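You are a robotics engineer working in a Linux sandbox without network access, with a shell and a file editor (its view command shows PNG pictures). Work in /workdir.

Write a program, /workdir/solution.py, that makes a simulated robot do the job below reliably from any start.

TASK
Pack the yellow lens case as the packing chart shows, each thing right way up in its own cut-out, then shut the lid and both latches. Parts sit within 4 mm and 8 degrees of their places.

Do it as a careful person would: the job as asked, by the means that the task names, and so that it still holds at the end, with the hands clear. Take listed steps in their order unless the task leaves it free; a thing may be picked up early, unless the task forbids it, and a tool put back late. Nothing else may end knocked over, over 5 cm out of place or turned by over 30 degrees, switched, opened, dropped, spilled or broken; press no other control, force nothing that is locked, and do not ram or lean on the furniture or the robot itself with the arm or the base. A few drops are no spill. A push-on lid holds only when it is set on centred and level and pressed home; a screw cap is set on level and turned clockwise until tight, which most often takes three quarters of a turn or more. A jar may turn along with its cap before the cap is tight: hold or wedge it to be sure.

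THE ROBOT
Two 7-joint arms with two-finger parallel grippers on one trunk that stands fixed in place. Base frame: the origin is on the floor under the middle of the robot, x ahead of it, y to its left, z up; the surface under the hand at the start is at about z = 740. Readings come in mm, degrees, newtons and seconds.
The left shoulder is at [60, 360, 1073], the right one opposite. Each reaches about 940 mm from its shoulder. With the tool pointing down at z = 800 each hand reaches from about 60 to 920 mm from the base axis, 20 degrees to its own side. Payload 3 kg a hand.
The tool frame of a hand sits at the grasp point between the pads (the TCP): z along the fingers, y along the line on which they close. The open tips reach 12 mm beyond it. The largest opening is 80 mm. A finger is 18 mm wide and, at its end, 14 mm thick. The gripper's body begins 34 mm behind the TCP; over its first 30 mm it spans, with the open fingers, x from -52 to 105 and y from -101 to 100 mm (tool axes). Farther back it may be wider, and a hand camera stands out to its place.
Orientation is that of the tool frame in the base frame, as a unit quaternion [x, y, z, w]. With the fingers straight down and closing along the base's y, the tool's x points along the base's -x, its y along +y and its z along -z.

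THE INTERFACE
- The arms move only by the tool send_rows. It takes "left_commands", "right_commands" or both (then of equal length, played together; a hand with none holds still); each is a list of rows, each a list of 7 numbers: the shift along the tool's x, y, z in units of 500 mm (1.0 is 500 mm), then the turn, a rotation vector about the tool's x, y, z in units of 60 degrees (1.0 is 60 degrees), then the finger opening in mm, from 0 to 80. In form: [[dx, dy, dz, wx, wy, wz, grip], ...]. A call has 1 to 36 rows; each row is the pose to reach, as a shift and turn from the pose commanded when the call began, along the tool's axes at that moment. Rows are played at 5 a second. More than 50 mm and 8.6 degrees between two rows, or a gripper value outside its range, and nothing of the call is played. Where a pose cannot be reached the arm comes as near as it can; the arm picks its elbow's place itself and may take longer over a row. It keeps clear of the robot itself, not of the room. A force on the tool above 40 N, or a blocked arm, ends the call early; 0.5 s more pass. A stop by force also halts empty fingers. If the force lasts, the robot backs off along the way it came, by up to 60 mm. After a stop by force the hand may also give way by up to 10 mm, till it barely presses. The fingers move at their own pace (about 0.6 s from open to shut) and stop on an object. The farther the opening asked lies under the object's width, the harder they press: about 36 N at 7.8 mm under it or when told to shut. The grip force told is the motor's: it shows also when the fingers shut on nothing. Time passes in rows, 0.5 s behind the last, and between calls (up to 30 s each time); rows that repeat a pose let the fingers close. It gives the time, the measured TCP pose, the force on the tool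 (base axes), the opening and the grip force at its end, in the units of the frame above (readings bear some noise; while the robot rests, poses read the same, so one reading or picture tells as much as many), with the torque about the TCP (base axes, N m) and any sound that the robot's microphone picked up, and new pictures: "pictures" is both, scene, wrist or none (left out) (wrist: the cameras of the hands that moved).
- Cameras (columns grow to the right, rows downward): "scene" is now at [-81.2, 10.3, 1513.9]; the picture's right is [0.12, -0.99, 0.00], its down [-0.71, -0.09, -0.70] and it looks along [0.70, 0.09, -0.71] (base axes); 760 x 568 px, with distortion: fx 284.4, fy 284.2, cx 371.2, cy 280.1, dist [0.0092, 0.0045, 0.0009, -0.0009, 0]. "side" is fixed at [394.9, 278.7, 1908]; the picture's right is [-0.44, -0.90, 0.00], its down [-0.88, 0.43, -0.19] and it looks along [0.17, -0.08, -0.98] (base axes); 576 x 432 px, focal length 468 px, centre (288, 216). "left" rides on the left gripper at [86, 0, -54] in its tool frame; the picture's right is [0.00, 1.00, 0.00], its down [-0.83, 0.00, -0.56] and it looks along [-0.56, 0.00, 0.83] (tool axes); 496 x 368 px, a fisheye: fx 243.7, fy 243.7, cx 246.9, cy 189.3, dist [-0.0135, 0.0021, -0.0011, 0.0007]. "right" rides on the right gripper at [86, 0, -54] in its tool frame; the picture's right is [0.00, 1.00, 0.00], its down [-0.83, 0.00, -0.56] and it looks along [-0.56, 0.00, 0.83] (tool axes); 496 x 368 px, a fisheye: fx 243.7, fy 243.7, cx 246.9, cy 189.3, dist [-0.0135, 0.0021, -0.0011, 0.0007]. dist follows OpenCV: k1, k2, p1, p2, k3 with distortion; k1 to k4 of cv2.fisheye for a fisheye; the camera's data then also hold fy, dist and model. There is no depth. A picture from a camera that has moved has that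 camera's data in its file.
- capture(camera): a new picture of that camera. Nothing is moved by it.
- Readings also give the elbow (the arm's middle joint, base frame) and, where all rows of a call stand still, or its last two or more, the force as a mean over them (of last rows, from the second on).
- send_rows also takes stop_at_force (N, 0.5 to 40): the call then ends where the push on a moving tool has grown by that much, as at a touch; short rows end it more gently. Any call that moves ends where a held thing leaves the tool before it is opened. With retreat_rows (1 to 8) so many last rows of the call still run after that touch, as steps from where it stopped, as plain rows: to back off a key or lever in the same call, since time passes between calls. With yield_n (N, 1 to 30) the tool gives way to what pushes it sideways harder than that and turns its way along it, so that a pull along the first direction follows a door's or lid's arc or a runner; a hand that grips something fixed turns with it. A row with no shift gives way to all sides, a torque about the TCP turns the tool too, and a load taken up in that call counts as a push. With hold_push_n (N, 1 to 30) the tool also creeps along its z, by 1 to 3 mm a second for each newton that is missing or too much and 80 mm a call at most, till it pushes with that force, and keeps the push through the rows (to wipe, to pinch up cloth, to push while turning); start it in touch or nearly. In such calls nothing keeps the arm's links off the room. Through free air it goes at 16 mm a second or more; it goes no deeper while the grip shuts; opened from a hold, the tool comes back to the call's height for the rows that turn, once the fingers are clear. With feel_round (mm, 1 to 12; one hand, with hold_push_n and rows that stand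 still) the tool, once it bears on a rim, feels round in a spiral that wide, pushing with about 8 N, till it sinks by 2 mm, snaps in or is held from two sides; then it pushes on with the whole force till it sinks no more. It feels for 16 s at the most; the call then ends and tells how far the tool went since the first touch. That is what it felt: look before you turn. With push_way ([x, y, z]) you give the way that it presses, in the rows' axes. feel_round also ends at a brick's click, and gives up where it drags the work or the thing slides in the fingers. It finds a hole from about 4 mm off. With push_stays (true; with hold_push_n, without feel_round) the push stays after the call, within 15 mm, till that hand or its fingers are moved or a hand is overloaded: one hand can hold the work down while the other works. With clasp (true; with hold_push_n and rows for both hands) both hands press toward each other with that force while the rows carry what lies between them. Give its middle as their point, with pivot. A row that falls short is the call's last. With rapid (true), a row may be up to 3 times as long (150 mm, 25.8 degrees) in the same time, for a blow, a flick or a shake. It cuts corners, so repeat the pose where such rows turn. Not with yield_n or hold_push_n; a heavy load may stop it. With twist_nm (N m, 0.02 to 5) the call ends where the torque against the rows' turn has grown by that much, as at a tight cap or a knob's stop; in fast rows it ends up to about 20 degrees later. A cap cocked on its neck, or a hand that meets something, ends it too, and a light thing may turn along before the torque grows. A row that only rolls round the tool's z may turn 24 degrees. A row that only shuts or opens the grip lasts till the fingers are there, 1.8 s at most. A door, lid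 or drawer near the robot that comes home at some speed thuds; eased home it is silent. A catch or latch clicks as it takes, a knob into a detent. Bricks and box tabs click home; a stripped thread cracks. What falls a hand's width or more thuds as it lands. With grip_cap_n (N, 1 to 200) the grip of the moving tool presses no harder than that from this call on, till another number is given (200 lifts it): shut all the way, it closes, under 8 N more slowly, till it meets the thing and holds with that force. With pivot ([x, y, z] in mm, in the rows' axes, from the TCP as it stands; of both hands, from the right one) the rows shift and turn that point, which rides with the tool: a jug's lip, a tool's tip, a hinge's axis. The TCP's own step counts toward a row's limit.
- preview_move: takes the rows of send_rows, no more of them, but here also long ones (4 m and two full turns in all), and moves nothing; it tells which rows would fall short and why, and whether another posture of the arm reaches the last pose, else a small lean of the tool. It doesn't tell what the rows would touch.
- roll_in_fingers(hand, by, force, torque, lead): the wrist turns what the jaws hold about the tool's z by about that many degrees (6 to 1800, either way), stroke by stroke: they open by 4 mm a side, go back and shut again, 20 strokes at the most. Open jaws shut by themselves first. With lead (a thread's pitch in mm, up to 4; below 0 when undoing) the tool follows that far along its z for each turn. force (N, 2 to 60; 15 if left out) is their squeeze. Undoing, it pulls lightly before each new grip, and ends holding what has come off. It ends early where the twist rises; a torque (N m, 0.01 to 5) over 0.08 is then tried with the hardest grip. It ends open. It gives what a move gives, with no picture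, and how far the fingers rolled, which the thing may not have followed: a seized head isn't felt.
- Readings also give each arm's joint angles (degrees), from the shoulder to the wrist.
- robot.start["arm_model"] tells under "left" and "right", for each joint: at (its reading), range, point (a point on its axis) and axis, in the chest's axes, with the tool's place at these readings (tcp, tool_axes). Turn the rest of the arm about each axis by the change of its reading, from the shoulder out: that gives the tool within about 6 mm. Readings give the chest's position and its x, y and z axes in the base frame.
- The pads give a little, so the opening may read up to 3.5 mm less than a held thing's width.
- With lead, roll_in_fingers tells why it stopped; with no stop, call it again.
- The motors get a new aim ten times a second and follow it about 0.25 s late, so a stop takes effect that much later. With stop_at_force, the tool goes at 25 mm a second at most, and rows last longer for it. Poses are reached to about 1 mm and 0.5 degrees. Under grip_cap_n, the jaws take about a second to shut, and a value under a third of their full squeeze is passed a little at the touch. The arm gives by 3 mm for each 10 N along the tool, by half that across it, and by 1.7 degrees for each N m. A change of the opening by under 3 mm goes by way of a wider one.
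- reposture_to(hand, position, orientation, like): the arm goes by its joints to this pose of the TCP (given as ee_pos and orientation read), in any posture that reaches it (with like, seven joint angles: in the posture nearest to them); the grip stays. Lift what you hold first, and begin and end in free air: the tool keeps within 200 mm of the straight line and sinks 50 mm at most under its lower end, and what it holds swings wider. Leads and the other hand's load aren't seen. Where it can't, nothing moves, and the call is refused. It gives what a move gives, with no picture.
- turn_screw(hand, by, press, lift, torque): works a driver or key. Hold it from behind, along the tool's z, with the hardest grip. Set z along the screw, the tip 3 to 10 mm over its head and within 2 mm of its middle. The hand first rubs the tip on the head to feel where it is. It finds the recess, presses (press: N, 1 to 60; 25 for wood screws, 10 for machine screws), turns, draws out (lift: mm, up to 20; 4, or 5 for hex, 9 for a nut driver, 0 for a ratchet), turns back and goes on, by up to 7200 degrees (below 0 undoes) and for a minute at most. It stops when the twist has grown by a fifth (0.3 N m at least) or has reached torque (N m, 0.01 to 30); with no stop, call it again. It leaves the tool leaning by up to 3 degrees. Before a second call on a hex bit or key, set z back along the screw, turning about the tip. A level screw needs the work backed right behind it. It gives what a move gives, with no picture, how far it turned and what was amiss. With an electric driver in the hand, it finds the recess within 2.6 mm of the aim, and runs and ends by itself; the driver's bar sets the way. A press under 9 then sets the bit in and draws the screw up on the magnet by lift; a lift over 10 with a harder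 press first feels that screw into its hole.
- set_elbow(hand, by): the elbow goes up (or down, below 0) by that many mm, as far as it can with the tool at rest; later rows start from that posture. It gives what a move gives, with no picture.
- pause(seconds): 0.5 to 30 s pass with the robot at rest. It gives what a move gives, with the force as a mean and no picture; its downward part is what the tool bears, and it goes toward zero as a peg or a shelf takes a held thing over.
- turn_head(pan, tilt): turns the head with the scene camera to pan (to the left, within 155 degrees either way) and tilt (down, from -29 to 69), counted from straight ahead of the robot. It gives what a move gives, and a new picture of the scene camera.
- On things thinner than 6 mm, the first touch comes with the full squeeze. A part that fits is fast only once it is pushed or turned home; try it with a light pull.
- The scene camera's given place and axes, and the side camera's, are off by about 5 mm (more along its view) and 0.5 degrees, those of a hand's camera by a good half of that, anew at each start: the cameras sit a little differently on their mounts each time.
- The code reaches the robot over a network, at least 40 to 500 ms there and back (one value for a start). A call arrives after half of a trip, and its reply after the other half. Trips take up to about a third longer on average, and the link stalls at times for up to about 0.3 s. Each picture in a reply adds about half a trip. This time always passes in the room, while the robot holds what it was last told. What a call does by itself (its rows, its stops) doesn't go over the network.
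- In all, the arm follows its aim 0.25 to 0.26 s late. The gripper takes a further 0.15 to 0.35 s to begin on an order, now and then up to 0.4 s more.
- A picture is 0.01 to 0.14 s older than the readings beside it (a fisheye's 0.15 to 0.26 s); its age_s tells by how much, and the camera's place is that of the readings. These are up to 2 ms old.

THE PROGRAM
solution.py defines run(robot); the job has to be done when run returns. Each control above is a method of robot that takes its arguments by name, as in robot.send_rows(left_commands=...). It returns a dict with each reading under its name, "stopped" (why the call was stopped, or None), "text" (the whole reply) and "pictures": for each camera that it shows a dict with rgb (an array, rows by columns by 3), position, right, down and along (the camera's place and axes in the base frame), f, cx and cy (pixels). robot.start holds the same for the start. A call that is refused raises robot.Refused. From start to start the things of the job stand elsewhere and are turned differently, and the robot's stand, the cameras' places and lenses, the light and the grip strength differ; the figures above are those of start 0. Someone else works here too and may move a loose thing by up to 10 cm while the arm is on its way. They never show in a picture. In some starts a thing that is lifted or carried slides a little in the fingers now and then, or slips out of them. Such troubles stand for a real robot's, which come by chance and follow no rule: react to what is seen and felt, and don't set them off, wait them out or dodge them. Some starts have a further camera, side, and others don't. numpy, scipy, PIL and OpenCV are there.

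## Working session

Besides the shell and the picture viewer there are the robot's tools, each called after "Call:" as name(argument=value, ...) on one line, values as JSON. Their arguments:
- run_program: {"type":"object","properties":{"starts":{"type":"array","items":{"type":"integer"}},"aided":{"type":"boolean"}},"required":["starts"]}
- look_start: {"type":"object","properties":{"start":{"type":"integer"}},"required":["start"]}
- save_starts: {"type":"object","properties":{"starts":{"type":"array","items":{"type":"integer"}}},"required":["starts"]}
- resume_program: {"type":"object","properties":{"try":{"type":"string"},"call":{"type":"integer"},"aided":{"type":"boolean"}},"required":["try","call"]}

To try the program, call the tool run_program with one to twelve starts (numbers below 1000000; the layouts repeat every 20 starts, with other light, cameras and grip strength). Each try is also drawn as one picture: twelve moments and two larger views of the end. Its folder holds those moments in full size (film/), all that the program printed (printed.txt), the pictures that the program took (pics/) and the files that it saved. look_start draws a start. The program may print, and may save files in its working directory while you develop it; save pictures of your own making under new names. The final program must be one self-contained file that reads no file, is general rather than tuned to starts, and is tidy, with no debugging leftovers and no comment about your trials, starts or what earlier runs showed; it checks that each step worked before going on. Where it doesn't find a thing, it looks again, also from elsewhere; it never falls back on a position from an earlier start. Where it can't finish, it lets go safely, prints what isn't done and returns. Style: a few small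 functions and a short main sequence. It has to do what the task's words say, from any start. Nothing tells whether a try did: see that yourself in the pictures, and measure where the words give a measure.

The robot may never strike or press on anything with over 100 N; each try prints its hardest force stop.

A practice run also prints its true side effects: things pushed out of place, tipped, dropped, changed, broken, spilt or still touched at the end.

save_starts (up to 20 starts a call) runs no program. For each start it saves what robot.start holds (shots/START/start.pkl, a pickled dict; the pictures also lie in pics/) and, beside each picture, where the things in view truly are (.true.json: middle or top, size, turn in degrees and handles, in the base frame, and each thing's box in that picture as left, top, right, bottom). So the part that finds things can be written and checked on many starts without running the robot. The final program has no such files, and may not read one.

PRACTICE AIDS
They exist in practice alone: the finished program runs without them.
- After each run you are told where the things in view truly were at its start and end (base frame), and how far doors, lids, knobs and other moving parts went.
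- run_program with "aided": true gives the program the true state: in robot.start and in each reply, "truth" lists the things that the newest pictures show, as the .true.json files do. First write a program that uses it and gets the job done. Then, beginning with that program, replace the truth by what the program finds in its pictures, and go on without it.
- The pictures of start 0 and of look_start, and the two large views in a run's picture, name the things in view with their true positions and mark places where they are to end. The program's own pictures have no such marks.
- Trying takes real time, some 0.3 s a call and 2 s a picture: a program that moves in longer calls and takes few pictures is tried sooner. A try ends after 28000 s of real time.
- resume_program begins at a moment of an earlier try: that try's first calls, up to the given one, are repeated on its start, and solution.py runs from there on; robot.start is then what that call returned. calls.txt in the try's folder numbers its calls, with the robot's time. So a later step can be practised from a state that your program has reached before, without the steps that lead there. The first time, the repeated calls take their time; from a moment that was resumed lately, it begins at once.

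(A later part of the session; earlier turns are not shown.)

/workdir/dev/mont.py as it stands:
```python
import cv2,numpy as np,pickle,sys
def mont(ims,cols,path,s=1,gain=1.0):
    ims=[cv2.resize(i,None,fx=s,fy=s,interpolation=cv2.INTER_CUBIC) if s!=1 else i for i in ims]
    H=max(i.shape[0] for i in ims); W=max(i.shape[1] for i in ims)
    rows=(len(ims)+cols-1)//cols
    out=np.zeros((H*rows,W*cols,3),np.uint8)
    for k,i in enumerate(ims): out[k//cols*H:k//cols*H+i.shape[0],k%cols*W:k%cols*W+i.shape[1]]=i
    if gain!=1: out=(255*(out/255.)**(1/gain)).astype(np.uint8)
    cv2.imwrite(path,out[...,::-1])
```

```bash
cd /workdir; cat src/3_vision.py src/4_arm.py
```

```text
# ------------------------------------------------------------------------------------ vision

def colour_labels(rgb):
    """The picture balanced to its own white, and one colour label for each pixel."""
    image = cv2.GaussianBlur(rgb.astype(np.float32), (0, 0), 0.7)
    pixels = image[::3, ::3].reshape(-1, 3)
    pixels = pixels[(pixels.min(1) > 0.6 * pixels.max(1)) & (pixels.min(1) > 8)]
    bright = pixels.sum(1)
    low, high = np.percentile(bright, (70, 95))
    image /= np.median(pixels[(bright >= low) & (bright <= high)], axis=0)
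    hue, saturation, value = cv2.split(cv2.cvtColor(image, cv2.COLOR_RGB2HSV))
    labels = np.select([hue < top for top, _ in HUES], [colour for _, colour in HUES], RED)
    plain = (saturation < 0.38) | (saturation * value < 0.1)
    return image, np.where(plain, np.where(value < 0.47, DARK, PALE), labels)


class View:
    """A picture with its camera. Mount is the camera's correction, shared by all its pictures."""

    def __init__(self, picture, mount, blinds=()):
        self.picture, self.mount, self.blinds = picture, mount, list(blinds)
        self.image, self.labels = colour_labels(picture["rgb"])
        self.told = frame(picture["position"])
        axes = np.array([picture["right"], picture["down"], picture["along"]]).T
        self.told[:3, :3] = Rotation.from_matrix(axes).as_matrix()
        self.fisheye = picture.get("model") == "fisheye"
        self.lens = np.array(picture.get("dist", np.zeros(5)), float)
        self.focal = np.array([picture["f"], picture.get("fy", picture["f"])])
        self.centre = np.array([picture["cx"], picture["cy"]])

    def pose(self, change=0.0):
        mount = self.mount + change
        return self.told @ frame(mount[:3], mount[3:])

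    def eye(self):
        return self.pose()[:3, 3]

    def pixels(self, points, change=0.0):
        local = apply(inverse(self.pose(change)), points)
        side, k = np.hypot(local[..., 0], local[..., 1]) + 1e-9, self.lens
        if self.fisheye:
            t = np.arctan2(side, local[..., 2])
            radius = t * (1 + t**2 * (k[0] + t**2 * (k[1] + t**2 * (k[2] + t**2 * k[3]))))
        else:
            t = side / np.maximum(local[..., 2], 1)
            radius = t * (1 + t**2 * (k[0] + t**2 * k[1]))
        return local[..., :2] * (radius / side)[..., None] * self.focal + self.centre

    def shows(self, points, solids):
        """The points' pixels, and which points are in the picture and not hidden."""
        pixels = self.pixels(points)
        shown = ((pixels > 3) & (pixels < np.array(self.labels.shape[::-1]) - 4)).all(-1)
        if self.fisheye:
            shown &= np.linalg.norm(pixels - self.centre, axis=-1) < 0.49 * self.labels.shape[1]
        if self.blinds or solids:
            shown[shown] = ~Solids(self.blinds + list(solids)).hide(points[shown], self.eye())
        return pixels, shown

    def index(self, pixels):
        whole = np.clip(np.rint(pixels), 0, np.array(self.labels.shape[::-1]) - 1).astype(int)
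        return whole[..., 1], whole[..., 0]

    def label_at(self, pixels):
        return self.labels[self.index(pixels)]

    def votes(self, colour, points, solids):
        """1 for the points that show close to this colour, -0.6 for those that show far from it."""
        pixels, shown = self.shows(points, solids)
        away = cv2.distanceTransform((self.labels != colour).astype(np.uint8), cv2.DIST_L2, 3)[self.index(pixels)]
        return shown * np.where(away * np.linalg.norm(points - self.eye(), axis=1) < 18 * self.focal[0], 1, -0.6)

    def colour_at(self, pixels):
        where = [pixels[..., 1], pixels[..., 0]]
        return np.stack([map_coordinates(self.image[..., k], where, order=1, mode="nearest") for k in range(3)], -1)


def likeness(shape, poses, views, solids=(), most=160):
    """How well the pictures' colours fit the shape at each pose (0 to 1), and how well it shows (0 to about 1)."""
    skin = shape.skin[(shape.skin[:, 6] != DARK | PALE)]
    skin = skin[np.random.default_rng(0).permutation(len(skin))[:most]]
    colours = skin[:, 6].astype(int)
    groups = (colours[:, None] == np.unique(colours)).astype(float)
    points, normals = apply(poses, skin[:, :3]), skin[:, 3:6] @ np.swapaxes(poses[:, :3, :3], 1, 2)
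    right, total, area = 0.0, 0.0, 0.0
    for view in views:
        ray = view.eye() - points
        pixels, shown = view.shows(points, solids)
        weight = shown * np.maximum((unit(ray) * normals).sum(-1) - 0.1, 0) * (view.focal[0] / np.linalg.norm(ray, axis=-1))
        labels = view.label_at(pixels)
        agrees = (labels & colours) > 0
        weight = weight * np.where(agrees | (labels <= DARK), 1, 0.5)
        right, total, area = right + (weight * agrees) @ groups, total + weight @ groups, area + weight.sum(1)
    share = np.sqrt(total) + 1e-9
    score = np.exp((np.log((right + 0.05) / (total + 0.5)) * share).sum(1) / share.sum(1))
    return score, area / len(skin)


def outline(shape, eye):
    """Points, tangents and inner colours of the edges that show from an eye in the shape's frame."""
    edges = shape.edges[(unit(eye - shape.edges[:, :3]) * shape.edges[:, 6:9]).sum(1) > 0.1]
    edges = edges[:, [0, 1, 2, 3, 4, 5, 9]]
    if shape.hull is not None:
        ahead = unit(-eye)
        right = unit(np.cross(ahead, (0.31, 0.53, 0.79)))
        rays = shape.hull - eye
        flat = np.c_[rays @ right, rays @ np.cross(right, ahead)] / (rays @ ahead)[:, None]
        corners = shape.hull[cv2.convexHull(flat.astype(np.float32), returnPoints=False)[:, 0]]
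        sides = np.roll(corners, -1, 0) - corners
        lengths = np.linalg.norm(sides, axis=1)
        ends = np.cumsum(lengths)
        marks = np.arange(1, ends[-1], max(2, ends[-1] / 120))
        k = np.searchsorted(ends, marks)
        points = corners[k] + unit(sides[k]) * (marks - ends[k] + lengths[k])[:, None]
        colours = shape.skin[shape.tree.query(points)[1], 6]
        edges = np.vstack([edges, np.c_[points, unit(sides[k]), colours][colours != DARK | PALE]])
    return edges[:, :3], edges[:, 3:6], edges[:, 6].astype(int)


def match_edges(shape, pose, view, solids, reach):
    """Looks up to reach mm across each edge of the shape for that edge in the picture. Gives the edge
    points, the pixels found for them, the edges' normals there, and how many were looked for."""
    points, tangents, colours = outline(shape, apply(inverse(pose), view.eye()))
    pixels, shown = view.shows(apply(pose, points), solids)
    points, tangents, colours, pixels = points[shown], tangents[shown], colours[shown, None], pixels[shown]
    along = unit(view.pixels(apply(pose, points + 0.1 * tangents)) - pixels)
    normals = np.c_[-along[:, 1], along[:, 0]]
    reach = np.clip(reach * view.focal[0] / np.linalg.norm(view.eye() - pose[:3, 3]), 2, 40)
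    steps = np.arange(-np.ceil(reach) - 4, np.ceil(reach) + 4.1, 0.5)
    lines = pixels[:, None] + steps[:, None] * normals[:, None]
    seen, inside = view.colour_at(lines), (view.label_at(lines) & colours) > 0
    signal = np.where(colours == CUT_OUT, 22 * (0.6 * seen[..., 2] - seen[..., 0]), inside)
    summed = np.cumsum(signal, axis=1)
    fall = (2 * summed[:, 7:-8] - summed[:, 3:-12] - summed[:, 11:-4]) / 4
    best = (np.minimum(fall, 1 + 0.1 * fall) * np.exp(-0.5 * (steps[7:-8] / reach)**2)).argmax(1)
    row = np.arange(len(points))[:, None]
    near = 7 + best[:, None] + np.arange(-3, 4)
    slope = np.where(colours == CUT_OUT, np.maximum(-np.diff(signal, axis=1), 0),
                     np.linalg.norm(np.diff(seen, axis=1), axis=-1))[row, near]**2
    offset = (slope * (steps[near] + 0.25)).sum(1) / (slope.sum(1) + 1e-12)
    found = fall[row[:, 0], best] > 0.55
    expected = found | (colours[:, 0] > PALE) & ~inside.all(1) | (colours[:, 0] > DARK) | (colours[:, 0] == CUT_OUT)
    return points[found], (pixels + offset[:, None] * normals)[found], normals[found], expected.sum()


ON_TABLE = (30, 30, 1e-3, 1e-3, 1e-3, 30)
MOUNT_SLACK = (3, 3, 3, 0.4, 0.4, 0.4)


def fit(shape, pose, views, solids=(), slack=ON_TABLE, reaches=(8, 4, 2, 1), axes=np.eye(3), calibrate=False):
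    """Moves the pose, within its slack along the axes, till the shape's edges lie on those in the
    pictures; it can correct the cameras' mounts as well. Gives the pose and the share of edges that fit."""
    mounts = list({id(v.mount): v.mount for v in views}.values()) if calibrate else []
    slot = {id(m): slice(6 * k + 6, 6 * k + 12) for k, m in enumerate(mounts)}
    stiffness = 1 / np.r_[slack, MOUNT_SLACK * len(mounts)]**2
    change, start = np.zeros(len(stiffness)), pose
    for reach in reaches:
        matches = [match_edges(shape, pose, view, solids, reach) for view in views]

        def misses(state):
            moved = nudged(start, state, axes)
            return np.concatenate([
                ((v.pixels(apply(moved, points), state[slot[id(v.mount)]] if mounts else 0.0) - found) * normals).sum(1)
                for v, (points, found, normals, _) in zip(views, matches)])

        miss, step = misses(change), 0 * change
        slopes = np.stack([(misses(change + 0.01 * way) - miss) / 0.01 for way in np.eye(len(change))], 1)
        prior = np.concatenate([change[:6], *mounts])
        for scale in np.geomspace(max(reach, 1), max(reach / 4, 0.5), 6):
            weights = 0.5 / (1 + ((miss + slopes @ step) / scale)**2)**2
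            step = -np.linalg.solve(slopes.T * weights @ slopes + np.diag(stiffness), slopes.T @ (weights * miss) + stiffness * prior)
        change[:6] += step[:6]
        for mount in mounts:
            mount += step[slot[id(mount)]]
        pose = nudged(start, change, axes)
    return pose, (np.abs(miss + slopes @ step) < 1.2).sum() / (sum(m[3] for m in matches) + 10)


def grid(low, high, step):
    """Level points from one corner to the other."""
    ticks = [np.arange(a, b + 1e-6, step) for a, b in zip(low[:2], high[:2])]
    return np.stack(np.meshgrid(*ticks, [low[2]]), -1).reshape(-1, 3)


def scattered(rest, spots, yaws):
    """The resting pose, turned to each yaw and set down at each spot."""
    poses = np.repeat([frame(turn=Z * yaw) @ rest for yaw in yaws], len(spots), 0)
    poses[:, :3, 3] += np.tile(spots, (len(yaws), 1))
    return poses


def follow(shape, pose, views, solids=(), slack=ON_TABLE, **options):
    """The fitted pose and its quality, from 0 to 1."""
    if shape.round and pose[2, 2] > 0.99 and "axes" not in options:
        slack = (*slack[:5], 1e-3)
    pose, share = fit(shape, pose, views, solids, slack, **options)
    return pose, np.sqrt(share) * likeness(shape, pose[None], views, solids)[0][0]


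def search(shape, poses, views, solids=(), step=8, tries=4):
    """Refines the likeliest of these poses. Gives the best one and its quality."""
    def merit(poses, most):
        score, seen = np.hstack([likeness(shape, poses[k:k + 2000], views, solids, most) for k in range(0, len(poses), 2000)])
        return score * seen / (seen + 0.03)

    found, merits = [(None, 0.0)], merit(poses, 100) if len(poses) else np.zeros(1)
    while len(found) <= tries and merits.max() > 0.25:
        pose = poses[merits.argmax()]
        merits[(np.linalg.norm((poses - pose)[:, :3, 3], axis=1) < 2.5 * step) & ((poses[:, :3, 0] @ pose[:3, 0])**2 > 0.7)] = 0
        for size in (step, step, step / 2):
            near = scattered(shifted(pose, -pose[:3, 3]), pose[:3, 3] + grid((-size, -size, 0), (size, size), size / 2),
                             np.linspace(-8, 8, 5) * size / step)
            pose = near[merit(near, 250).argmax()]
        found.append(follow(shape, pose, views, solids))
    return max(found, key=lambda pair: pair[1])


# -------------------------------------------------------------------------------------- arms

class Trouble(Exception):
    """A step did not go as planned."""


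def tool(at, yaw=0.0, tilt=0.0):
    """Fingers down, closing along y, camera toward -x; then leaned away from the camera and turned."""
    return frame(at, Z * yaw) @ frame(turn=Y * (180 + tilt))


def yaw_of(pose):
    return np.degrees(np.arctan2(-pose[0, 1], pose[1, 1]))


PALM = np.vstack([rows_of(box_points(low, high, step), 3) for low, high, step in (
    ((-15, -101, -50), (15, 101, -34), 16), ((-22, -101, -100), (22, 101, -70), 26),
    ((-53, -17, -85), (-29, 17, -44), 21), ((-40, -88, -155), (40, 88, -120), 45))]
    + [[(92, 0, -66, 24), (60, 0, -80, 12), (0, 0, -120, 48), (0, 0, -207, 60), (0, 0, -250, 50)]])
FINGER = np.array([(x, y, z) for x in (-9, -3, 3, 9) for y, z in (
    (0, 12), (7, 12), (14, 12), (14, 2), (14, -8), (20, -18), (26, -28), (0, 2), (0, -8), (6, -25))], float)
UPPER_ARM, FOREARM = 326.6, 392.8
JOINTS_LOW, JOINTS_HIGH = (-100, -70, -1, 49, -95, 25, -195), (100, 88, 1, 167, 95, 160, 105)


def corner_angle(a, b, opposite):
    return np.arccos(np.clip((a**2 + b**2 - opposite**2) / (2 * a * b), -1, 1))


def hand_balls(opening):
    finger = FINGER + Y * opening / 2
    return np.vstack([rows_of(finger, 0), rows_of(finger * (1, -1, 1), 0), PALM])


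class Arm:
    """One arm: where it can go, and the calls that take it there."""

    def __init__(self, robot, side):
        self.robot, self.side, self.sign = robot, side, 1 if side == "left" else -1
        self.reply, self.heard = robot.start, ""
        self.shoulder = (np.array(robot.start["chest position"])
                         + robot.start["arm_model"][side]["point"][0] @ np.array(robot.start["chest axes"]))
        self.aim, self.opening = self.pose(), min(80.0, self.reading("grip_width"))
        self.mount, self.load, self.retreat = np.zeros(6), None, []

    def reading(self, name):
        return self.reply[f"{self.side}_{name}"]

    def pose(self):
        return frame(self.reading("ee_pos"), Rotation.from_quat(self.reading("orientation")).as_rotvec(degrees=True))

    def posture(self, poses):
        """With the elbow straight up: which poses are in easy reach, the joint angles, balls round the forearm."""
        ahead = poses[:, :3, 2]
        flange = poses[:, :3, 3] - 207 * ahead
        forearm = unit(unit(flange - self.shoulder) - 0.6 * Z)
        for _ in range(8):
            out = unit(forearm - dot(forearm, ahead) * ahead)
            wrist = flange - 88 * out
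            span, level = np.linalg.norm(wrist - self.shoulder, axis=1, keepdims=True), unit(wrist - self.shoulder)
            dip = corner_angle(span, FOREARM, UPPER_ARM) + np.radians(12.1)
            forearm = level * np.cos(dip) - unit(Z - level[:, 2:] * level) * np.sin(dip)
        inward, across = self.sign * np.cross(ahead, out), self.sign * unit(np.cross(level, Z))
        joints = np.degrees(np.hstack([
            -self.sign * np.arctan2(level[:, 1:2], level[:, :1]),
            np.arccos(level[:, 2:]) - corner_angle(span, UPPER_ARM, FOREARM), 0 * span,
            np.pi - corner_angle(UPPER_ARM, FOREARM, span),
            -self.sign * np.arctan2(dot(np.cross(across, inward), forearm), dot(across, inward)),
            np.arccos(dot(forearm, ahead)),
            np.arctan2(dot(poses[:, :3, 0], inward), -dot(poses[:, :3, 0], out))])) + (0, -14.6, 0, 26.7, 0, 0, 0)
        joints[:, 6] = (joints[:, 6] + 225) % 360 - 225
        balls = [wrist + inward * aside - forearm * back for aside, back in ((0, 0), (85, 0), (75, 80), (45, 170), (0, 270))]
        return ((joints > JOINTS_LOW) & (joints < JOINTS_HIGH)).all(1), joints, np.stack(balls, 1)

    def balls(self, poses, opening):
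        """Middles and radii of balls that cover the hand and the forearm at each pose."""
        hand = hand_balls(opening)
        return (np.concatenate([apply(poses, hand[:, :3]), self.posture(poses)[2]], 1),
                np.r_[hand[:, 3], 62, 58, 52, 62, 72])

    def solids(self, pose):
        """The arm at this pose, for the other one to keep clear of."""
        middles, radii = self.balls(pose[None], 80)
        return [block(pose, (-25, -103, -100), (25, 103, -30)), block(pose, (-45, -92, -160), (45, 92, -100)),
                *[(frame(middle), (radius,) * 3, True) for middle, radius in zip(middles[0], radii) if radius > 20]]

    def line(self, keys, step=35.0, turn=8.0):
        """Poses along straight lines through the keys, turning the way that the last joint allows."""
        poses, twists = [keys[0]], self.posture(np.array(keys))[1][:, 6]
        for a, b, twist in zip(keys, keys[1:], self.sign * np.diff(twists)):
            yaw = twist + (yaw_of(b) - yaw_of(a) - twist + 180) % 360 - 180
            lean = turn_of(inverse(a) @ frame(turn=-Z * yaw) @ b)
            count = int(max(distance(a, b) / step, (abs(yaw) + np.linalg.norm(lean)) / turn) + 0.999) or 1
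            for part in np.arange(1, count + 1) / count:
                poses.append(frame(turn=Z * yaw * part) @ a @ frame(turn=lean * part))
                poses[-1][:3, 3] = a[:3, 3] + part * (b[:3, 3] - a[:3, 3])
        return np.array(poses)

    def send(self, poses, **options):
        """Plays the poses as rows. Gives the reason if the robot stopped early."""
        for first in range(0, len(poses), 36):
            steps = inverse(self.aim) @ np.array(poses[first:first + 36])
            rows = [[*map(float, s[:3, 3] / 500), *map(float, turn_of(s) / 60), float(self.opening)] for s in steps]
            self.reply = self.robot.send_rows(**{f"{self.side}_commands": rows}, **options)
            self.heard += self.reply["text"]
            self.aim = self.aim @ steps[-1]
            if self.reply["stopped"] or distance(self.aim, self.pose()) > 15:
                self.aim = self.pose()
                return self.reply["stopped"] or "it fell short"
        return None

    def move(self, *keys, step=35.0, turn=8.0, **options):
        stop = self.send([*self.line([self.aim, *keys], step, turn)[1:], keys[-1]], **options)
        if stop:
            raise Trouble(f"the {self.side} arm stopped: {stop}")

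    def swing(self, keys):
        """Goes by the joints, which keeps the elbow up, in hops short enough to stay near the straight lines."""
        for key in keys:
            path = self.line([self.aim, key], 10, 3)
            steps = np.linalg.norm(np.diff(path[:, :3], axis=0), axis=1)
            gone = np.cumsum(np.hypot(steps[:, 3] / 230, steps[:, 2] / 0.45))
            for pose in [*path[1:][np.searchsorted(gone, np.linspace(0, gone[-1], int(gone[-1]) + 2)[1:-1])], key]:
                self.reply = self.robot.reposture_to(
                    hand=self.side, position=pose[:3, 3].tolist(), orientation=Rotation.from_matrix(pose[:3, :3]).as_quat().tolist(),
                    like=self.posture(pose[None])[1][0].tolist())
                self.aim = self.pose() if self.reply["stopped"] else pose
                if self.reply["stopped"]:
                    raise Trouble(f"the {self.side} arm stopped: {self.reply['stopped']}")

    def feel(self, *keys, force=5.0):
        """Moves slowly and tells whether a touch ended the move."""
        return bool(self.send(self.line([self.aim, *keys], 5, 2)[1:], stop_at_force=force))

    def settle(self, goal, within=0.5):
        """Steers the aim till the measured pose is the goal."""
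        for _ in range(6):
            miss = np.r_[(goal - self.pose())[:3, 3], turn_of(goal @ inverse(self.pose()))]
            if np.linalg.norm(miss * (1, 1, 0.3, 0.7, 0.7, 0.7)) < within:
                return
            self.send([nudged(self.aim, 0.75 * np.clip(miss, -4, 4), np.eye(3))])

    def grip(self, opening, **options):
        self.opening = opening
        self.send([self.aim] * (5 if opening == 0 else 3), **options)
        return self.reading("grip_width")

    def look(self):
        pose, gap = self.pose(), self.reading("grip_width") / 2
        blinds = [block(pose, (-25, -103, -100), (19, 103, -33))]
        for side in (pose, pose @ frame(turn=Z * 180)):
            blinds += [block(side, (-11, gap - 0.5, -12), (11, gap + 16, 13.5)), block(side, (-12, gap + 2, -40), (12, gap + 29, -8))]
        return View(self.robot.capture(camera=self.side)["pictures"][self.side], self.mount, blinds)
```

```bash
cd /workdir; cat src/5_scene.py src/7_plan.py
```

```text
# ------------------------------------------------------------------------------------- scene

TABLE_HEIGHT, TABLE_LOW, TABLE_HIGH = 740, (-215, -600, -100), (490, 600, 0)


@dataclass(eq=False)
class Thing:
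    name: str
    shape: Shape
    colour: int
    floor: tuple
    turn: float
    hold: float
    pose: np.ndarray = None
    packed: bool = False


class Scene:
    """Where the table, the case, the chart's board and the things were last seen."""

    def __init__(self):
        self.table = self.case = self.board = None
        self.lid, self.holder, self.things = LID_OPEN, [], [Thing(*row) for row in CHART]

    def seat(self, thing):
        return self.case @ frame(thing.floor + Z * thing.shape.size[2] / 2, Z * thing.turn)

    def loose(self):
        return [thing for thing in self.things if not thing.packed]

    def lid_solids(self):
        lid = self.case @ lid_frame(self.lid)
        return [block(lid, (-95, -140, RIM), (95, 140, LID_TOP)), block(lid, (-116, -30, 74), (-95, 30, 86))]

    def latch_solids(self):
        return [block(self.case @ latch_frame(side, LATCH_OPEN), (-6, -18, -8), (8, 18, 62)) for side in LATCH_PIVOTS]

    def thing_solids(self, but=None, margin=0):
        poses = [(t, self.seat(t) if t.packed else t.pose) for t in self.things if t is not but]
        return [solid for thing, pose in poses if pose is not None for solid in thing.shape.solids(pose, margin)]

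    def solids(self, but=None, margin=0):
        """All that stands on the table."""
        board = [] if self.board is None else [block(self.board, (-150, -212, -150), (162, 212, 1))]
        return [block(self.case, (-95, -140, 0), (95, 140, FOAM)), block(self.case, (95, -112, 52), (107, 112, 72)),
                *self.lid_solids(), *self.latch_solids(), *board, *self.thing_solids(but, margin)]

    def obstacles(self, but=None):
        """The same with the case's rim, the table and the walls beside and behind it."""
        rim = [block(self.case, low, high) for low, high in (
            ((-95, -140, 0), (-89, 140, RIM)), ((89, -140, 0), (95, 140, RIM)),
            ((-95, -140, 0), (95, -134, RIM)), ((-95, 134, 0), (95, 140, RIM)))]
        room = [block(self.table, (-400, -900, -100), TABLE_HIGH), block(self.table, (-600, 605, 0), (900, 900, 900)),
                block(self.table, (505, -900, 0), (900, 900, 900))]
        return Solids(self.solids(but) + rim + room + self.holder)

    def height(self, pose):
        return pose[2, 3] - self.case[2, 3]

    def at_height(self, pose, height):
        return shifted(pose, Z * (height - self.height(pose)))

    def find_case(self, views):
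        spots = grid((300, -400, TABLE_HEIGHT), (900, 400), 20) if self.case is None else self.case[:3, 3] + grid(
            (-120, -120, 0), (120, 120), 15)
        pose, quality = search(CASE, scattered(np.eye(4), spots, range(-40, 41, 10)), views, step=16, tries=3)
        if quality > 0.35:
            self.case = pose
        return quality > 0.35

    def follow_case(self, views, but=None, extra=()):
        """Refits the case, which slides easily. Tells whether it was seen."""
        solids = [*self.thing_solids(but, 3), *self.lid_solids(), *extra]
        pose, quality = follow(CASE, self.case, views, solids, (5, 5, 1e-3, 1e-3, 1e-3, 2), reaches=(5, 2, 1))
        if quality > 0.5:
            self.case = pose
        return quality > 0.5

    def find_board(self, views):
        self.board = None
        poses = scattered(BOARD_REST, apply(self.table, grid((150, -450, 0), (450, 450), 15)), range(-20, 21, 10))
        pose, quality = search(BOARD, poses, views, self.solids(), step=12)
        self.board = pose if quality > 0.3 else None

    def find(self, thing, views):
        """Searches the table for a thing."""
        solids, rest = self.solids(thing), frame(Z * thing.shape.size[2] / 2)
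        spots = apply(self.table, grid((*TABLE_LOW[:2], 0), TABLE_HIGH, 8))
        spots = spots[sum(view.votes(thing.colour, spots + rest[:3, 3], solids) for view in views) > 0]
        spots = spots[Solids(solids).gaps((spots + rest[:3, 3])[:, None]).min(0) > thing.shape.size[1] / 2 - 6]
        poses = scattered(rest, spots, [0] if thing.shape.round else range(0, 180, 15))
        pose, quality = search(thing.shape, poses, views, solids)
        note("find", thing.name, len(spots), quality, None if pose is None else (pose - self.case)[:3, 3])
        if quality > 0.5:
            thing.pose = pose

    def find_missing(self, views):
        """Searches for the things whose place is not known, the plainest colours last. Tells whether all are known now."""
        for thing in sorted(self.loose(), key=lambda t: (t.colour == DARK, -t.shape.size[1])):
            if thing.pose is None:
                self.find(thing, views)
        twins = [t for t in self.loose() if t.shape is BATTERY and t.pose is not None]
        for thing, pose in zip(twins, sorted((t.pose for t in twins), key=lambda pose: -pose[1, 3])):
            thing.pose = pose
        return all(thing.pose is not None for thing in self.loose())

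    def follow_things(self, view):
        """Refits the loose things that show well, and forgets the places that they have left."""
        for thing in [t for t in self.loose() if t.pose is not None]:
            solids = self.solids(thing)
            (score,), (seen,) = likeness(thing.shape, thing.pose[None], [view], solids)
            if seen > 0.12:
                pose, quality = follow(thing.shape, thing.pose, [view], solids)
                note("follow", thing.name, score, seen, quality, (pose - thing.pose)[:3, 3])
                thing.pose = pose if quality > 0.55 else thing.pose if score > 0.55 else None


# ---------------------------------------------------------------------------------- planning

HOVER = 112


@dataclass
class Way:
    """The tool's poses from a thing's place up into free air, and the fingers' opening there."""
    cost: float
    keys: list
    opening: float


@dataclass
class Plan:
    arm: Arm
    width: float
    pick: Way
    place: Way


def grasps(thing):
    """Ways to hold a thing, as (cost, width, the tool's pose in the thing's frame), plainest first."""
    length, width, height = thing.shape.size
    sides = [(0, 0, width, length)] + ([] if thing.shape.round or length > 70 else [(length / 6, 90, length, width)])
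    found = []
    for (cost, yaw, across, along), tilt, level, shift in itertools.product(
            sides, (0, 10, -10, 20, -20, 30, -30, 45, 60), {thing.hold, max(14, min(thing.hold, height / 2 + 8))}, (0, -0.5, 0.5, -1, 1)):
        shift *= 0 if thing.shape.round else max(0, along / 2 - 10)
        grasp = frame(turn=Z * yaw) @ tool((shift, 0, level - height / 2), 0, tilt)
        palm = apply(grasp, PALM[:, :3])[None]
        if Solids(thing.shape.solids(np.eye(4))).gaps(palm, PALM[:, 3]).min() > 0:
            found.append((cost + abs(tilt) / 5 + (thing.hold - level) / 2 + abs(shift) / 2, across, grasp))
    return sorted({(g[0], g[2].round(3).tobytes()): g for g in found}.values(), key=lambda g: g[0])


def best_way(scene, arm, thing, poses, costs, held, openings, solids):
    """The best of these poses for the tool to take or leave the thing at, with a free way up from it."""
    best, load = None, apply(held, thing.shape.surface)
    easy, joints, _ = arm.posture(poses)
    poses, costs = poses[easy], (costs + np.abs(joints[:, 6] + 20) / 50 + np.maximum(36 - joints[:, 5], 0) / 3)[easy]
    for extra, opening in enumerate(openings if easy.any() else ()):
        gaps = solids.gaps(*arm.balls(poses, opening)).min(0)
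        totals = costs + 3 * extra + 8 / (1 + np.maximum(gaps, 0) / 2)
        options = [(totals[k] + abs(slide) / 8, k, slide) for k in np.flatnonzero(gaps > 0.5) for slide in (0, 45, -45)]
        for cost, k, slide in sorted(options)[:30]:
            if best and cost >= best.cost:
                break
            keys = [poses[k], shifted(poses[k], 3 * Z + slide * np.cross(poses[k, :3, 1], Z))][:2 if slide else 1]
            keys.append(shifted(keys[-1], Z * (scene.case[2, 3] + HOVER - apply(keys[-1], load)[:, 2].min())))
            path = arm.line(keys, 12)
            load_gaps = np.maximum(solids.gaps(apply(path, load)), -5)
            if (arm.posture(path)[0].all() and solids.gaps(*arm.balls(path, opening)).min() > 0.5
                    and (load_gaps > np.minimum(load_gaps[:, :1] - 0.5, 2)).all()):
                best = Way(cost, keys, opening)
    return best


def way_down(scene, arm, thing, goals, held, width, solids):
    """Where to let go of the held thing: at one of the goals, or as little above as the fingers allow."""
    poses = (np.array(goals)[:, None] @ thing.shape.spins @ inverse(held)).reshape(-1, 4, 4)
    drops = np.repeat((0, 4, 9, 13), len(poses))
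    poses = np.tile(poses, (4, 1, 1))
    poses[:, 2, 3] += drops
    return best_way(scene, arm, thing, poses, drops / 2, held, [min(80, width + 6)], solids)


def plan_move(scene, arms, thing, goals, limit=60):
    """The best arm and grasp to take the thing from where it is to one of the goals."""
    best, solids = None, scene.obstacles(thing)
    for cost, width, grasp in grasps(thing):
        poses = thing.pose @ thing.shape.spins @ grasp
        poses = poses[np.abs(poses[:, 2, 1]) < 0.12]
        for arm in arms:
            across = max(0, -arm.sign * (thing.pose - scene.table)[1, 3])
            base = cost + across / 15
            if not len(poses) or across > 200 or base >= limit:
                continue
            openings = [min(80, width + 22), min(80, width + 10)]
            pick = best_way(scene, arm, thing, poses, 6 * (1 + poses[:, 2, 2]), inverse(grasp), openings, solids)
            place = pick and way_down(scene, arm, thing, goals, inverse(grasp), width, solids)
            if place and base + pick.cost + place.cost < limit:
                limit = base + pick.cost + place.cost
                best = Plan(arm, width, pick, place)
    return best


def free_places(scene, arms, thing):
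    """A few free places on the table from which the thing can go straight into its cut-out."""
    spots = apply(scene.table, grid((-140, -400, 0), (60, 400), 40))
    room = scene.obstacles(thing).gaps((spots + 55 * Z)[:, None] + np.array([0 * Z, -30 * Z]), 0)
    room = np.delete(room, -3 - len(scene.holder), 0).min(0)
    costs = np.linalg.norm(spots - (thing.pose + scene.case)[:3, 3] / 2, axis=1) / 4 - np.minimum(room, 130)
    places, stood = [], thing.pose
    for spot in spots[np.argsort(costs)[:12]]:
        for pose in scattered(frame(Z * thing.shape.size[2] / 2), [spot], [0] if thing.shape.round else (0, 45, 90, 135)):
            thing.pose = pose
            plan = plan_move(scene, arms, thing, [scene.seat(thing)], 25)
            places += [pose] if plan else []
        if len(places) >= 4:
            break
    thing.pose = stood
    return places


def route(scene, arm, goal, solids):
    """Key poses of a free way to the goal: straight, over the top or round the front."""
    def via(pose, height, front):
        raised = scene.at_height(pose, max(height, scene.height(pose)))
        return raised, shifted(raised, X * min(0, front - (pose - scene.case)[0, 3]))

    def fault(keys):
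        path = arm.line(keys, 25)
        gaps = solids.gaps(*arm.balls(path, arm.opening))
        if arm.load is not None:
            gaps = np.minimum(gaps, solids.gaps(apply(path, arm.load)))
        return (np.minimum(gaps[:, [0, -1]].min(1), 25) - 2 - gaps.min(1)).clip(0).max() + (~arm.posture(path)[0]).sum() / 2

    ways = [[arm.aim, *via(arm.aim, height, front), *via(goal, height, front)[::-1], goal]
            for height in (0, 230, 340) for front in (1e3, 0, -110)]
    ways = [[key for key, last in zip(keys, [None] + keys) if last is None or not np.allclose(key, last)] for keys in ways]
    keys = min(ways, key=lambda keys: 30 * fault(keys) + len(arm.line(keys, 25, 90)) + 3 * len(keys))
    if fault(keys) > 15:
        raise Trouble(f"no free way for the {arm.side} arm")
    return keys[1:] or [goal]
```

```bash
cd /workdir; cat src/8_steps.py; cat dev/build.py dev/harness.py dev/lib.py /tmp/t8.py
```

```text
# ------------------------------------------------------------------------------------- steps

# Tool poses of the left hand for pictures, as (place, yaw, tilt) in the case's frame; the right one's are mirrored.
CASE_VIEWS = (((-40, 20, 200), 0, 10), ((-40, 30, 190), -110, 25), ((-50, 0, 200), 45, -5))
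TABLE_VIEWS = (((-20, 320, 310), 0, 15), ((160, 220, 320), -120, 0))
MORE_VIEWS = (((-90, 60, 260), 0, 25), ((110, 400, 320), -60, 20), ((260, 130, 330), -90, 15), ((-110, 330, 220), 30, 20))


class Job:
    """The robot's two arms at work in the scene."""

    def __init__(self, robot):
        self.robot, self.scene = robot, Scene()
        self.arms = [Arm(robot, "left"), Arm(robot, "right")]
        self.busy, self.latched = set(self.arms), set()

    def other(self, arm):
        return self.arms[arm is self.arms[0]]

    def park(self, arm):
        if arm in self.busy:
            rest = tool((arm.shoulder[0] + 360, self.scene.table[1, 3] + arm.sign * 420, self.scene.table[2, 3] + 330))
            arm.swing(route(self.scene, arm, rest, self.scene.obstacles()))
            self.busy.discard(arm)

    def travel(self, arm, goal, but=None):
        if not self.scene.holder:
            self.park(self.other(arm))
        self.busy.add(arm)
        arm.swing(route(self.scene, arm, goal, self.scene.obstacles(but)))

    def look_from(self, arm, view):
        """A picture from this view, or from as near to it as the arm comes."""
        (x, y, z), yaw, tilt = view
        pose = self.scene.case @ tool((x, arm.sign * y, z), arm.sign * yaw, tilt)
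        outward = unit((pose[:3, 3] - arm.shoulder) * (1, 1, 0))
        poses = np.array([shifted(pose, outward * by) for by in sorted(range(-200, 201, 20), key=abs)])
        self.travel(arm, poses[arm.posture(poses)[0].argmax()])
        return arm.look()


def find_case(job):
    """Finds the case roughly, then from close by, which also corrects the hand cameras' mounts."""
    scene = job.scene
    views = [View(picture, np.zeros(6)) for picture in job.robot.start["pictures"].values()]
    pans = [0, 25, -25]
    while not scene.find_case(views):
        if not pans:
            raise Trouble("the case is not to be seen")
        views = [View(job.robot.turn_head(pan=pans.pop(0), tilt=50)["pictures"]["scene"], np.zeros(6))]
    scene.table, views = scene.case, []
    for arm in job.arms:
        arm.move(scene.at_height(arm.aim, max(340, scene.height(arm.aim))))
    for arm in job.arms:
        views += [job.look_from(arm, view) for view in CASE_VIEWS]
    scene.find_case(views)
    scene.case, quality = follow(CASE, scene.case, views, slack=(10, 10, 2, 1e-3, 1e-3, 5), reaches=(8, 4, 2, 1, 1), calibrate=True)
    scene.table = scene.case
    note("case", quality, scene.case[:3, 3], turn_of(scene.case), [arm.mount for arm in job.arms])
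    if quality < 0.5:
        raise Trouble("the case does not show clearly")
    return views


def survey(job, views=()):
    """Looks over the table, from more and more places, till the chart and all loose things are found."""
    scene, views = job.scene, list(views)
    for group in (TABLE_VIEWS, MORE_VIEWS[:2], MORE_VIEWS[2:]):
        for arm in sorted(job.arms, key=lambda arm: arm not in job.busy):
            views += [job.look_from(arm, view) for view in group]
        if scene.board is None:
            scene.find_board(views)
        if scene.find_missing(views) and scene.board is not None:
            return
    missing = [thing.name for thing in scene.loose() if thing.pose is None]
    raise Trouble("not found: " + ", ".join(missing or ["the chart"]))


def take(job, thing, plan, goals):
    """Grips the thing and lifts it. Gives the plan that was followed and the thing's pose in the tool's frame."""
    scene, arm = job.scene, plan.arm
    for _ in range(3):
        arm.opening = plan.pick.opening
        job.travel(arm, plan.pick.keys[-1])
        view, before = arm.look(), thing.pose
        scene.follow_things(view)
        if not scene.find_missing([view]):
            raise Trouble("something is no longer where it was")
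        plan = plan_move(scene, [arm], thing, goals)
        if not plan:
            raise Trouble(f"the {thing.name} cannot be taken as planned")
        if distance(before, thing.pose) < 8:
            break
    arm.opening = plan.pick.opening
    if not np.allclose(arm.aim[:3, :3], plan.pick.keys[-1][:3, :3], atol=0.1) or distance(arm.aim, plan.pick.keys[-1]) > 5:
        job.travel(arm, plan.pick.keys[-1])
    arm.retreat, grasp = plan.pick.keys[1:], inverse(thing.pose) @ plan.pick.keys[0]
    if arm.feel(*plan.pick.keys[::-1]):
        raise Trouble(f"the hand touched something on its way to the {thing.name}")
    view = arm.look()
    pose, quality = follow(thing.shape, thing.pose, [view], scene.solids(thing), (4, 4, 1e-3, 1e-3, 1e-3, 5), reaches=(4, 2, 1))
    note("grasp", thing.name, quality, (pose - thing.pose)[:3, 3], (arm.pose() - plan.pick.keys[0])[:3, 3])
    if quality < 0.45 or distance(pose, thing.pose) > 5:
        raise Trouble(f"the {thing.name} is not between the fingers")
    seen = in_hand(arm, thing, inverse(arm.pose()) @ pose, view, (2, 2, 2, 2, 2, 2))[0]
    bias = inverse(arm.pose() @ seen) @ pose
    arm.settle(pose @ grasp, 1.5)
    width = arm.grip(0, grip_cap_n=30)
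    note("width", width, plan.width)
    if abs(width - plan.width + 1) > 4:
        raise Trouble(f"the fingers did not close on the {thing.name}")
    held = inverse(grasp)
    held[[0, 2], 3] = (inverse(arm.pose()) @ pose)[[0, 2], 3]
    thing.pose, arm.load = None, apply(held, thing.shape.surface)
    arm.move(*plan.pick.keys[1:], step=20)
    arm.retreat = []
    return plan, held, bias


def in_hand(arm, thing, held, view, slack, solids=()):
    """Fits a thing between the fingers, where it may have slid along the pads or turned on them."""
    pose, quality = follow(thing.shape, arm.pose() @ held, [view], solids, slack, axes=arm.pose()[:3, :3])
    return inverse(arm.pose()) @ pose, quality


def put(job, thing, plan, held, bias, goals, into_case):
    """Carries the held thing to a goal, lines it up by a picture, lowers it till it rests and lets go."""
    scene, arm, way = job.scene, plan.arm, plan.place
    brim = FOAM if into_case else 0
    job.travel(arm, way.keys[-1])

    def foot(pose):
        return apply(pose @ held, thing.shape.surface)[:, 2].min() - scene.case[2, 3]

    for _ in range(4):
        arm.retreat = way.keys[-1:]
        arm.feel(*way.keys[:0:-1][1:], shifted(way.keys[0], Z * (brim + 8 - foot(way.keys[0]))))
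        view = arm.look()
        if arm.reading("grip_width") < plan.width - 6:
            raise Trouble(f"the {thing.name} has slipped out")
        seen, quality = in_hand(arm, thing, held @ inverse(bias), view, (8, 0.5, 8, 1, 15, 1))
        change = seen @ bias @ inverse(held)
        note("held", thing.name, quality, (seen @ bias - held)[:3, 3], turn_of(change))
        if quality > 0.45 and (distance(seen @ bias, held) > 1.2 or np.linalg.norm(turn_of(change)) > 2):
            held = seen @ bias
        if into_case:
            before = scene.case
            ok = scene.follow_case([view], extra=thing.shape.solids(arm.pose() @ held, 2))
            note("case", ok, (scene.case - before)[:3, 3], turn_of(scene.case))
            goals = [scene.seat(thing)]
        options = (np.array(goals)[:, None] @ thing.shape.spins @ inverse(held)).reshape(-1, 4, 4)
        goal = min(options, key=lambda pose: distance(pose, arm.aim) + np.linalg.norm(turn_of(inverse(pose) @ arm.aim)))
        above = shifted(goal, Z * (brim + 4 - foot(goal)))
        arm.move(above)
        arm.settle(above)
        arm.send(arm.line([arm.aim, shifted(arm.aim, (goal - above)[:3, 3] - Z)], 3)[1:], stop_at_force=5)
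        note("in", foot(arm.pose()), foot(goal), foot(way.keys[0]), arm.reply["stopped"])
        if foot(arm.pose()) < (min(foot(way.keys[0]) + 5, FOAM - 2.5) if into_case else 4):
            break
        way.keys[0] = shifted(goal, Z * (foot(way.keys[0]) - foot(goal)))
    else:
        raise Trouble(f"the {thing.name} does not go in")
    arm.grip(way.opening)
    arm.load, thing.pose = None, goal @ held
    arm.move(*[shifted(key, (arm.aim - way.keys[0])[:3, 3] * (1, 1, 0)) @ inverse(frame(turn=turn_of(way.keys[0]))) @ frame(turn=turn_of(goal))
               for key in way.keys[1:]], step=20)
    arm.retreat = []


def is_seated(scene, thing, views):
    seat = scene.seat(thing)
    pose, quality = follow(thing.shape, seat, views, scene.solids(thing), (2, 2, 6, 2, 2, 3), reaches=(6, 3, 1))
    note("seated", thing.name, quality, (pose - seat)[:3, 3], turn_of(inverse(seat) @ pose))
    return quality > 0.45 and distance(pose, seat) < 3.5 and np.linalg.norm(turn_of(inverse(seat) @ pose)) < 7


def pack(job, thing, plan):
    scene, goals = job.scene, [job.scene.seat(thing)]
    put(job, thing, *take(job, thing, plan, goals), goals, True)
    view = plan.arm.look()
    scene.follow_case([view])
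    thing.packed, thing.pose = is_seated(scene, thing, [view]), None


def restand(job, thing, plan, goals):
    put(job, thing, *take(job, thing, plan, goals), goals, False)


def arc(job, arms, spot, angles, tilts, opening):
    """An arm and its poses for leading a spot, given in the case's frame for each angle, along its arc."""
    for tilt, arm in itertools.product(tilts, arms):
        poses = np.array([job.scene.case @ tool(spot(angle), 0, tilt) for angle in angles])
        if arm.posture(np.array([*poses, poses[0] @ frame(-40 * Z), poses[-1] @ frame(-40 * Z)]))[0].all():
            return arm, poses
    raise Trouble("out of reach")


def pinch(job, arm, pose, width):
    arm.opening = min(80, width + 24)
    job.travel(arm, pose @ frame(-40 * Z))
    arm.retreat = [arm.aim]
    if arm.feel(pose):
        raise Trouble("the hand touched something")
    arm.settle(pose, 1.2)
    if abs(arm.grip(0, grip_cap_n=15) - width) > 5:
        raise Trouble("the fingers missed")


def let_go(arm, opening):
    arm.grip(opening)
    arm.move(arm.aim @ frame(-40 * Z), step=15)
    arm.retreat = []


def tab_at(angle):
    return apply(lid_frame(angle), TAB)


def lead(arm, poses):
    """Follows an arc from wherever the aim stands at its first pose."""
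    stop = arm.send([shifted(pose, (arm.aim - poses[0])[:3, 3]) for pose in [*poses[1:], poses[-1]]])
    note("lead", stop, arm.reading("ft_force"), arm.reading("grip_width"))
    if stop:
        raise Trouble(stop)


def fetch_from_behind_lid(job, thing, goals):
    """One hand holds the lid ajar while the other one brings the thing out. Tells whether there is a way."""
    scene = job.scene
    worker = job.arms[int((thing.pose - scene.case)[1, 3] < 0)]
    for angle, limit in ((40, 15), (26, 20), (14, 60)):
        holder, poses = arc(job, [job.other(worker)], tab_at, range(LID_OPEN, angle - 1, -2), (-40, -30, -50), 80)
        scene.lid, scene.holder = angle, holder.solids(poses[-1])
        plan = plan_move(scene, [worker], thing, goals, limit)
        scene.lid, scene.holder = LID_OPEN, []
        if plan:
            break
    else:
        return False
    pinch(job, holder, poses[0], 60)
    lead(holder, poses)
    scene.lid, scene.holder = angle, holder.solids(poses[-1])
    try:
        restand(job, thing, plan, goals)
    finally:
        back_off(job, worker)
        job.park(worker)
        lead(holder, poses[::-1])
        scene.lid, scene.holder = LID_OPEN, []
        let_go(holder, 80)
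    return True


def pack_next(job):
    """Packs the first thing that can go straight in; else brings one to a place from which it can."""
    scene = job.scene
    for limit in (30, 50):
        for thing in scene.loose():
            plan = plan_move(scene, job.arms, thing, [scene.seat(thing)], limit)
            if plan:
                note("plan", thing.name, plan)
                return pack(job, thing, plan)
    for thing in scene.loose():
        goals = free_places(scene, job.arms, thing)
        plan = goals and plan_move(scene, job.arms, thing, goals)
        if plan:
            note("restand", thing.name, plan)
            return restand(job, thing, plan, goals)
        if goals and fetch_from_behind_lid(job, thing, goals):
            return None
    raise Trouble("no way to take: " + ", ".join(thing.name for thing in scene.loose()))


def back_off(job, arm):
    """Ends a step that went wrong."""
    if arm.retreat or arm.load is not None:
        if arm.opening == 0:
            arm.grip(min(80, arm.reading("grip_width") + 12))
        arm.load = None
        if arm.retreat:
            arm.send(arm.line([arm.aim, *arm.retreat], 15)[1:])
        arm.retreat = []


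def pack_all(job):
    scene, troubles = job.scene, 0
    while scene.loose():
        try:
            if any(thing.pose is None for thing in scene.loose()):
                survey(job)
            pack_next(job)
        except Trouble as trouble:
            print(f"Trying again: {trouble}.")
            troubles += 1
            for arm in job.arms:
                back_off(job, arm)
            if troubles > 3:
                raise


def shut_lid(job):
    scene = job.scene
    arms = sorted(job.arms, key=lambda arm: arm not in job.busy)
    arm, poses = arc(job, arms, tab_at, [*range(LID_OPEN, 5, -2), *range(5, -1, -1)], (-30, -40), 80)
    pinch(job, arm, poses[0], 60)
    lead(arm, poses)
    scene.lid = 0
    let_go(arm, 80)
    view = job.look_from(arm, ((-130, 0, 230), 0, 10))
    pose, quality = follow(SHUT_CASE, scene.case @ frame(Z * LID_TOP / 2), [view], slack=(10, 10, 1e-3, 1e-3, 1e-3, 5))
    note("shut", quality, (pose - scene.case)[:3, 3], turn_of(pose))


def shut_latch(job, side):
    scene = job.scene
    arms = sorted(job.arms, key=lambda arm: arm.side != side)
    arm, poses = arc(job, arms, lambda angle: apply(latch_frame(side, angle), np.array([-6, 0, 52])),
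                     range(LATCH_OPEN, 1, -4), (-10, 0, -20, 15), 56)
    arm.heard = ""
    pinch(job, arm, poses[0], 32)
    arm.look()
    lead(arm, poses)
    arm.look()
    let_go(arm, 44)
    arm.look()
    note("latch", side, "click" in arm.heard)


def run(robot):
    job = Job(robot)
    try:
        survey(job, find_case(job))
        pack_all(job)
        shut_lid(job)
        for side in LATCH_PIVOTS:
            shut_latch(job, side)
    except (Trouble, robot.Refused) as trouble:
        print(f"Not done: {trouble}.")
    for arm in job.arms:
        back_off(job, arm)
        job.park(arm)
"""build.py dev|final [extra.py]: writes /workdir/solution.py"""
import glob,re,sys
src=''.join(open(f).read() for f in sorted(glob.glob('/workdir/src/[0-9]_*.py')))
if sys.argv[1]=='dev':
    src+=''.join(open(f).read() for f in sys.argv[2:])+open('/workdir/dev/harness.py').read()
else:
    src=re.sub(r'(?m)^ *note\(.*\n','',src)
open('/workdir/solution.py','w').write(src)
compile(src,'solution.py','exec'); print(src.count('\n'),'lines')


# ---- development harness
import pickle, traceback, time as _time
np.set_printoptions(precision=1, suppress=True, linewidth=170)
_LOG, _NOTES, _CLOCK = [], [], [0, 0.0]
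def _fmt(a):
    if isinstance(a, (float, np.floating)): return '%.2f' % a
    if isinstance(a, Plan):
        f = lambda w: 'y%d t%d o%d n%d c%.0f' % (yaw_of(w.keys[0]), np.degrees(np.arctan2(w.keys[0][2, 0], -w.keys[0][2, 2])), w.opening, len(w.keys), w.cost)
        return '%s w%d pick[%s] place[%s]' % (a.arm.side, a.width, f(a.pick), f(a.place))
    return str(a)
def note(*a):
    _NOTES.append('#%d %.0fs ' % tuple(_CLOCK) + ' '.join(map(_fmt, a)))
def _pack(r):
    r = dict(r)
    if r.get('pictures'):
        r['pictures'] = {k: dict(p, rgb=cv2.imencode('.png', p['rgb'])[1]) for k, p in r['pictures'].items()}
    return r
class _Spy:
    def __init__(s, robot):
        s._r, s.start, s.Refused = robot, robot.start, robot.Refused
        _LOG.append(('start', {}, _pack(robot.start)))
    def __getattr__(s, name):
        def call(**kw):
            r = getattr(s._r, name)(**kw)
            _LOG.append((name, kw, _pack(r))); _CLOCK[0] += 1; _CLOCK[1] = r.get('clock', _CLOCK[1])
            for l in r.get('text', '').split('\n'):
                if 'heard' in l: note(l)
            if r.get('stopped'): note('STOP', r['stopped'][:150])
            return r
        return call
_run = run
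_print = print
def print(*a):
    note('PRINT', *a); _print(*a)
def run(robot):
    t = _time.process_time()
    try:
        _run(_Spy(robot))
    except Exception:
        print(traceback.format_exc()[-900:])
    note('cpu', _time.process_time() - t)
    pickle.dump(_LOG, open('log.pkl', 'wb')); open('notes.txt', 'w').write('\n'.join(_NOTES) + '\n')
import glob,pickle,json,sys,time
sys.path.insert(0,'/workdir/dev')
from mont import mont
src=''.join(open(f).read() for f in sorted(glob.glob('/workdir/src/[0-9]_*.py')))
open('/tmp/all_src.py','w').write(src)
exec(compile(src,'/tmp/all_src.py','exec'))
def note(*a): print(*[('%.2f'%x if isinstance(x,float) else x) for x in a])
np.set_printoptions(precision=2,suppress=True,linewidth=170)
LUT=np.zeros((257,3),np.uint8)
for k,c in {PALE:(200,200,200),DARK:(30,30,30),RED:(255,0,0),ORANGE:(255,128,0),YELLOW:(255,255,0),GREEN:(0,200,0),TEAL:(0,220,220),BLUE:(0,0,255),PURPLE:(200,0,255)}.items(): LUT[k]=c
def draw(view,items,s=3,gain=.7):
    im=cv2.resize((255*np.clip(view.image/1.25,0,1)**gain).astype(np.uint8),None,fx=s,fy=s,interpolation=cv2.INTER_CUBIC)
    for shape,pose,*rest in items:
        sol=rest[0] if rest else ()
        P,T,C=outline(shape,apply(inverse(pose),view.eye())); px,sh=view.shows(apply(pose,P),sol)
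        for p in px[sh]: cv2.circle(im,tuple(np.rint((p+.5)*s-.5).astype(int)),1,(0,255,0),-1)
        for p in match_edges(shape,pose,view,sol,1.5)[1]: cv2.circle(im,tuple(np.rint((p+.5)*s-.5).astype(int)),1,(255,0,255),-1)
    return im
SH={c[0]:c[1] for c in CHART}; SH['orange battery']=BATTERY
def true_pose(t): return frame(t['centre'],Z*(t['yaw']+(90 if 'batt' in t['name'] else 0)))
def true_case(T):
    t=[t for t in T if t['name']=='yellow lens case'][0]; p=frame(t['centre'],Z*(t['yaw']+90))@frame((5.4,.2,-32)); return p
import os
sys.path.insert(0,'/workdir')
def truth_of(s):
    T={}
    for f in glob.glob(f'/workdir/shots/{s}/pics/*.true.json'):
        for t in json.load(open(f))['things']: T[(t['name'],tuple(t['centre']))]=t
    return list(T.values())
class Stub:
    def __init__(s,start): s.start=start
def true_scene(T):
    sc=Scene(); sc.case=true_case(T); sc.table=sc.case.copy()
    for t in T:
        if 'chart' in t['name']: sc.board=frame((*t['centre'][:2],740),Z*(t['yaw']+90))@frame((-26,0,0))@BOARD_REST
    for t in sorted(T,key=lambda t:-t['centre'][1]):
        for th in sc.things:
            if th.pose is None and th.name in t['name'] and 'case' not in t['name']: th.pose=true_pose(t); break
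    return sc
def say(sc,plan):
    if not plan: return 'NONE'
    f=lambda w:'y%d t%d o%d n%d c%.0f'%(yaw_of(w.keys[0]),np.degrees(np.arctan2(w.keys[0][2,0],-w.keys[0][2,2])),w.opening,len(w.keys),w.cost)
    return '%s w%d pick[%s] place[%s z%.0f]'%(plan.arm.side,plan.width,f(plan.pick),f(plan.place),sc.height(plan.place.keys[0]))
exec(open('/workdir/dev/lib.py').read())
d=pickle.load(open('/workdir/shots/0/start.pkl','rb'))
arms=[Arm(Stub(d),h) for h in ('left','right')]
for a in arms: print(a.shoulder,a.posture(a.pose()[None]),a.pose()[:3,3],a.reading('joint angles'))
for s in map(int,sys.argv[1:]):
    sc=true_scene(truth_of(s)); print('==',s,sc.case[:2,3],sc.board is not None)
    for th in sc.things:
        if th.pose is None: print('  ',th.name,'unknown'); th.packed=True; continue
        t=time.time(); p=plan_move(sc,arms,th,[sc.seat(th)]); print('  ',th.name,(th.pose-sc.case)[:2,3],say(sc,p),'%.1fs'%(time.time()-t)); th.packed=True
```

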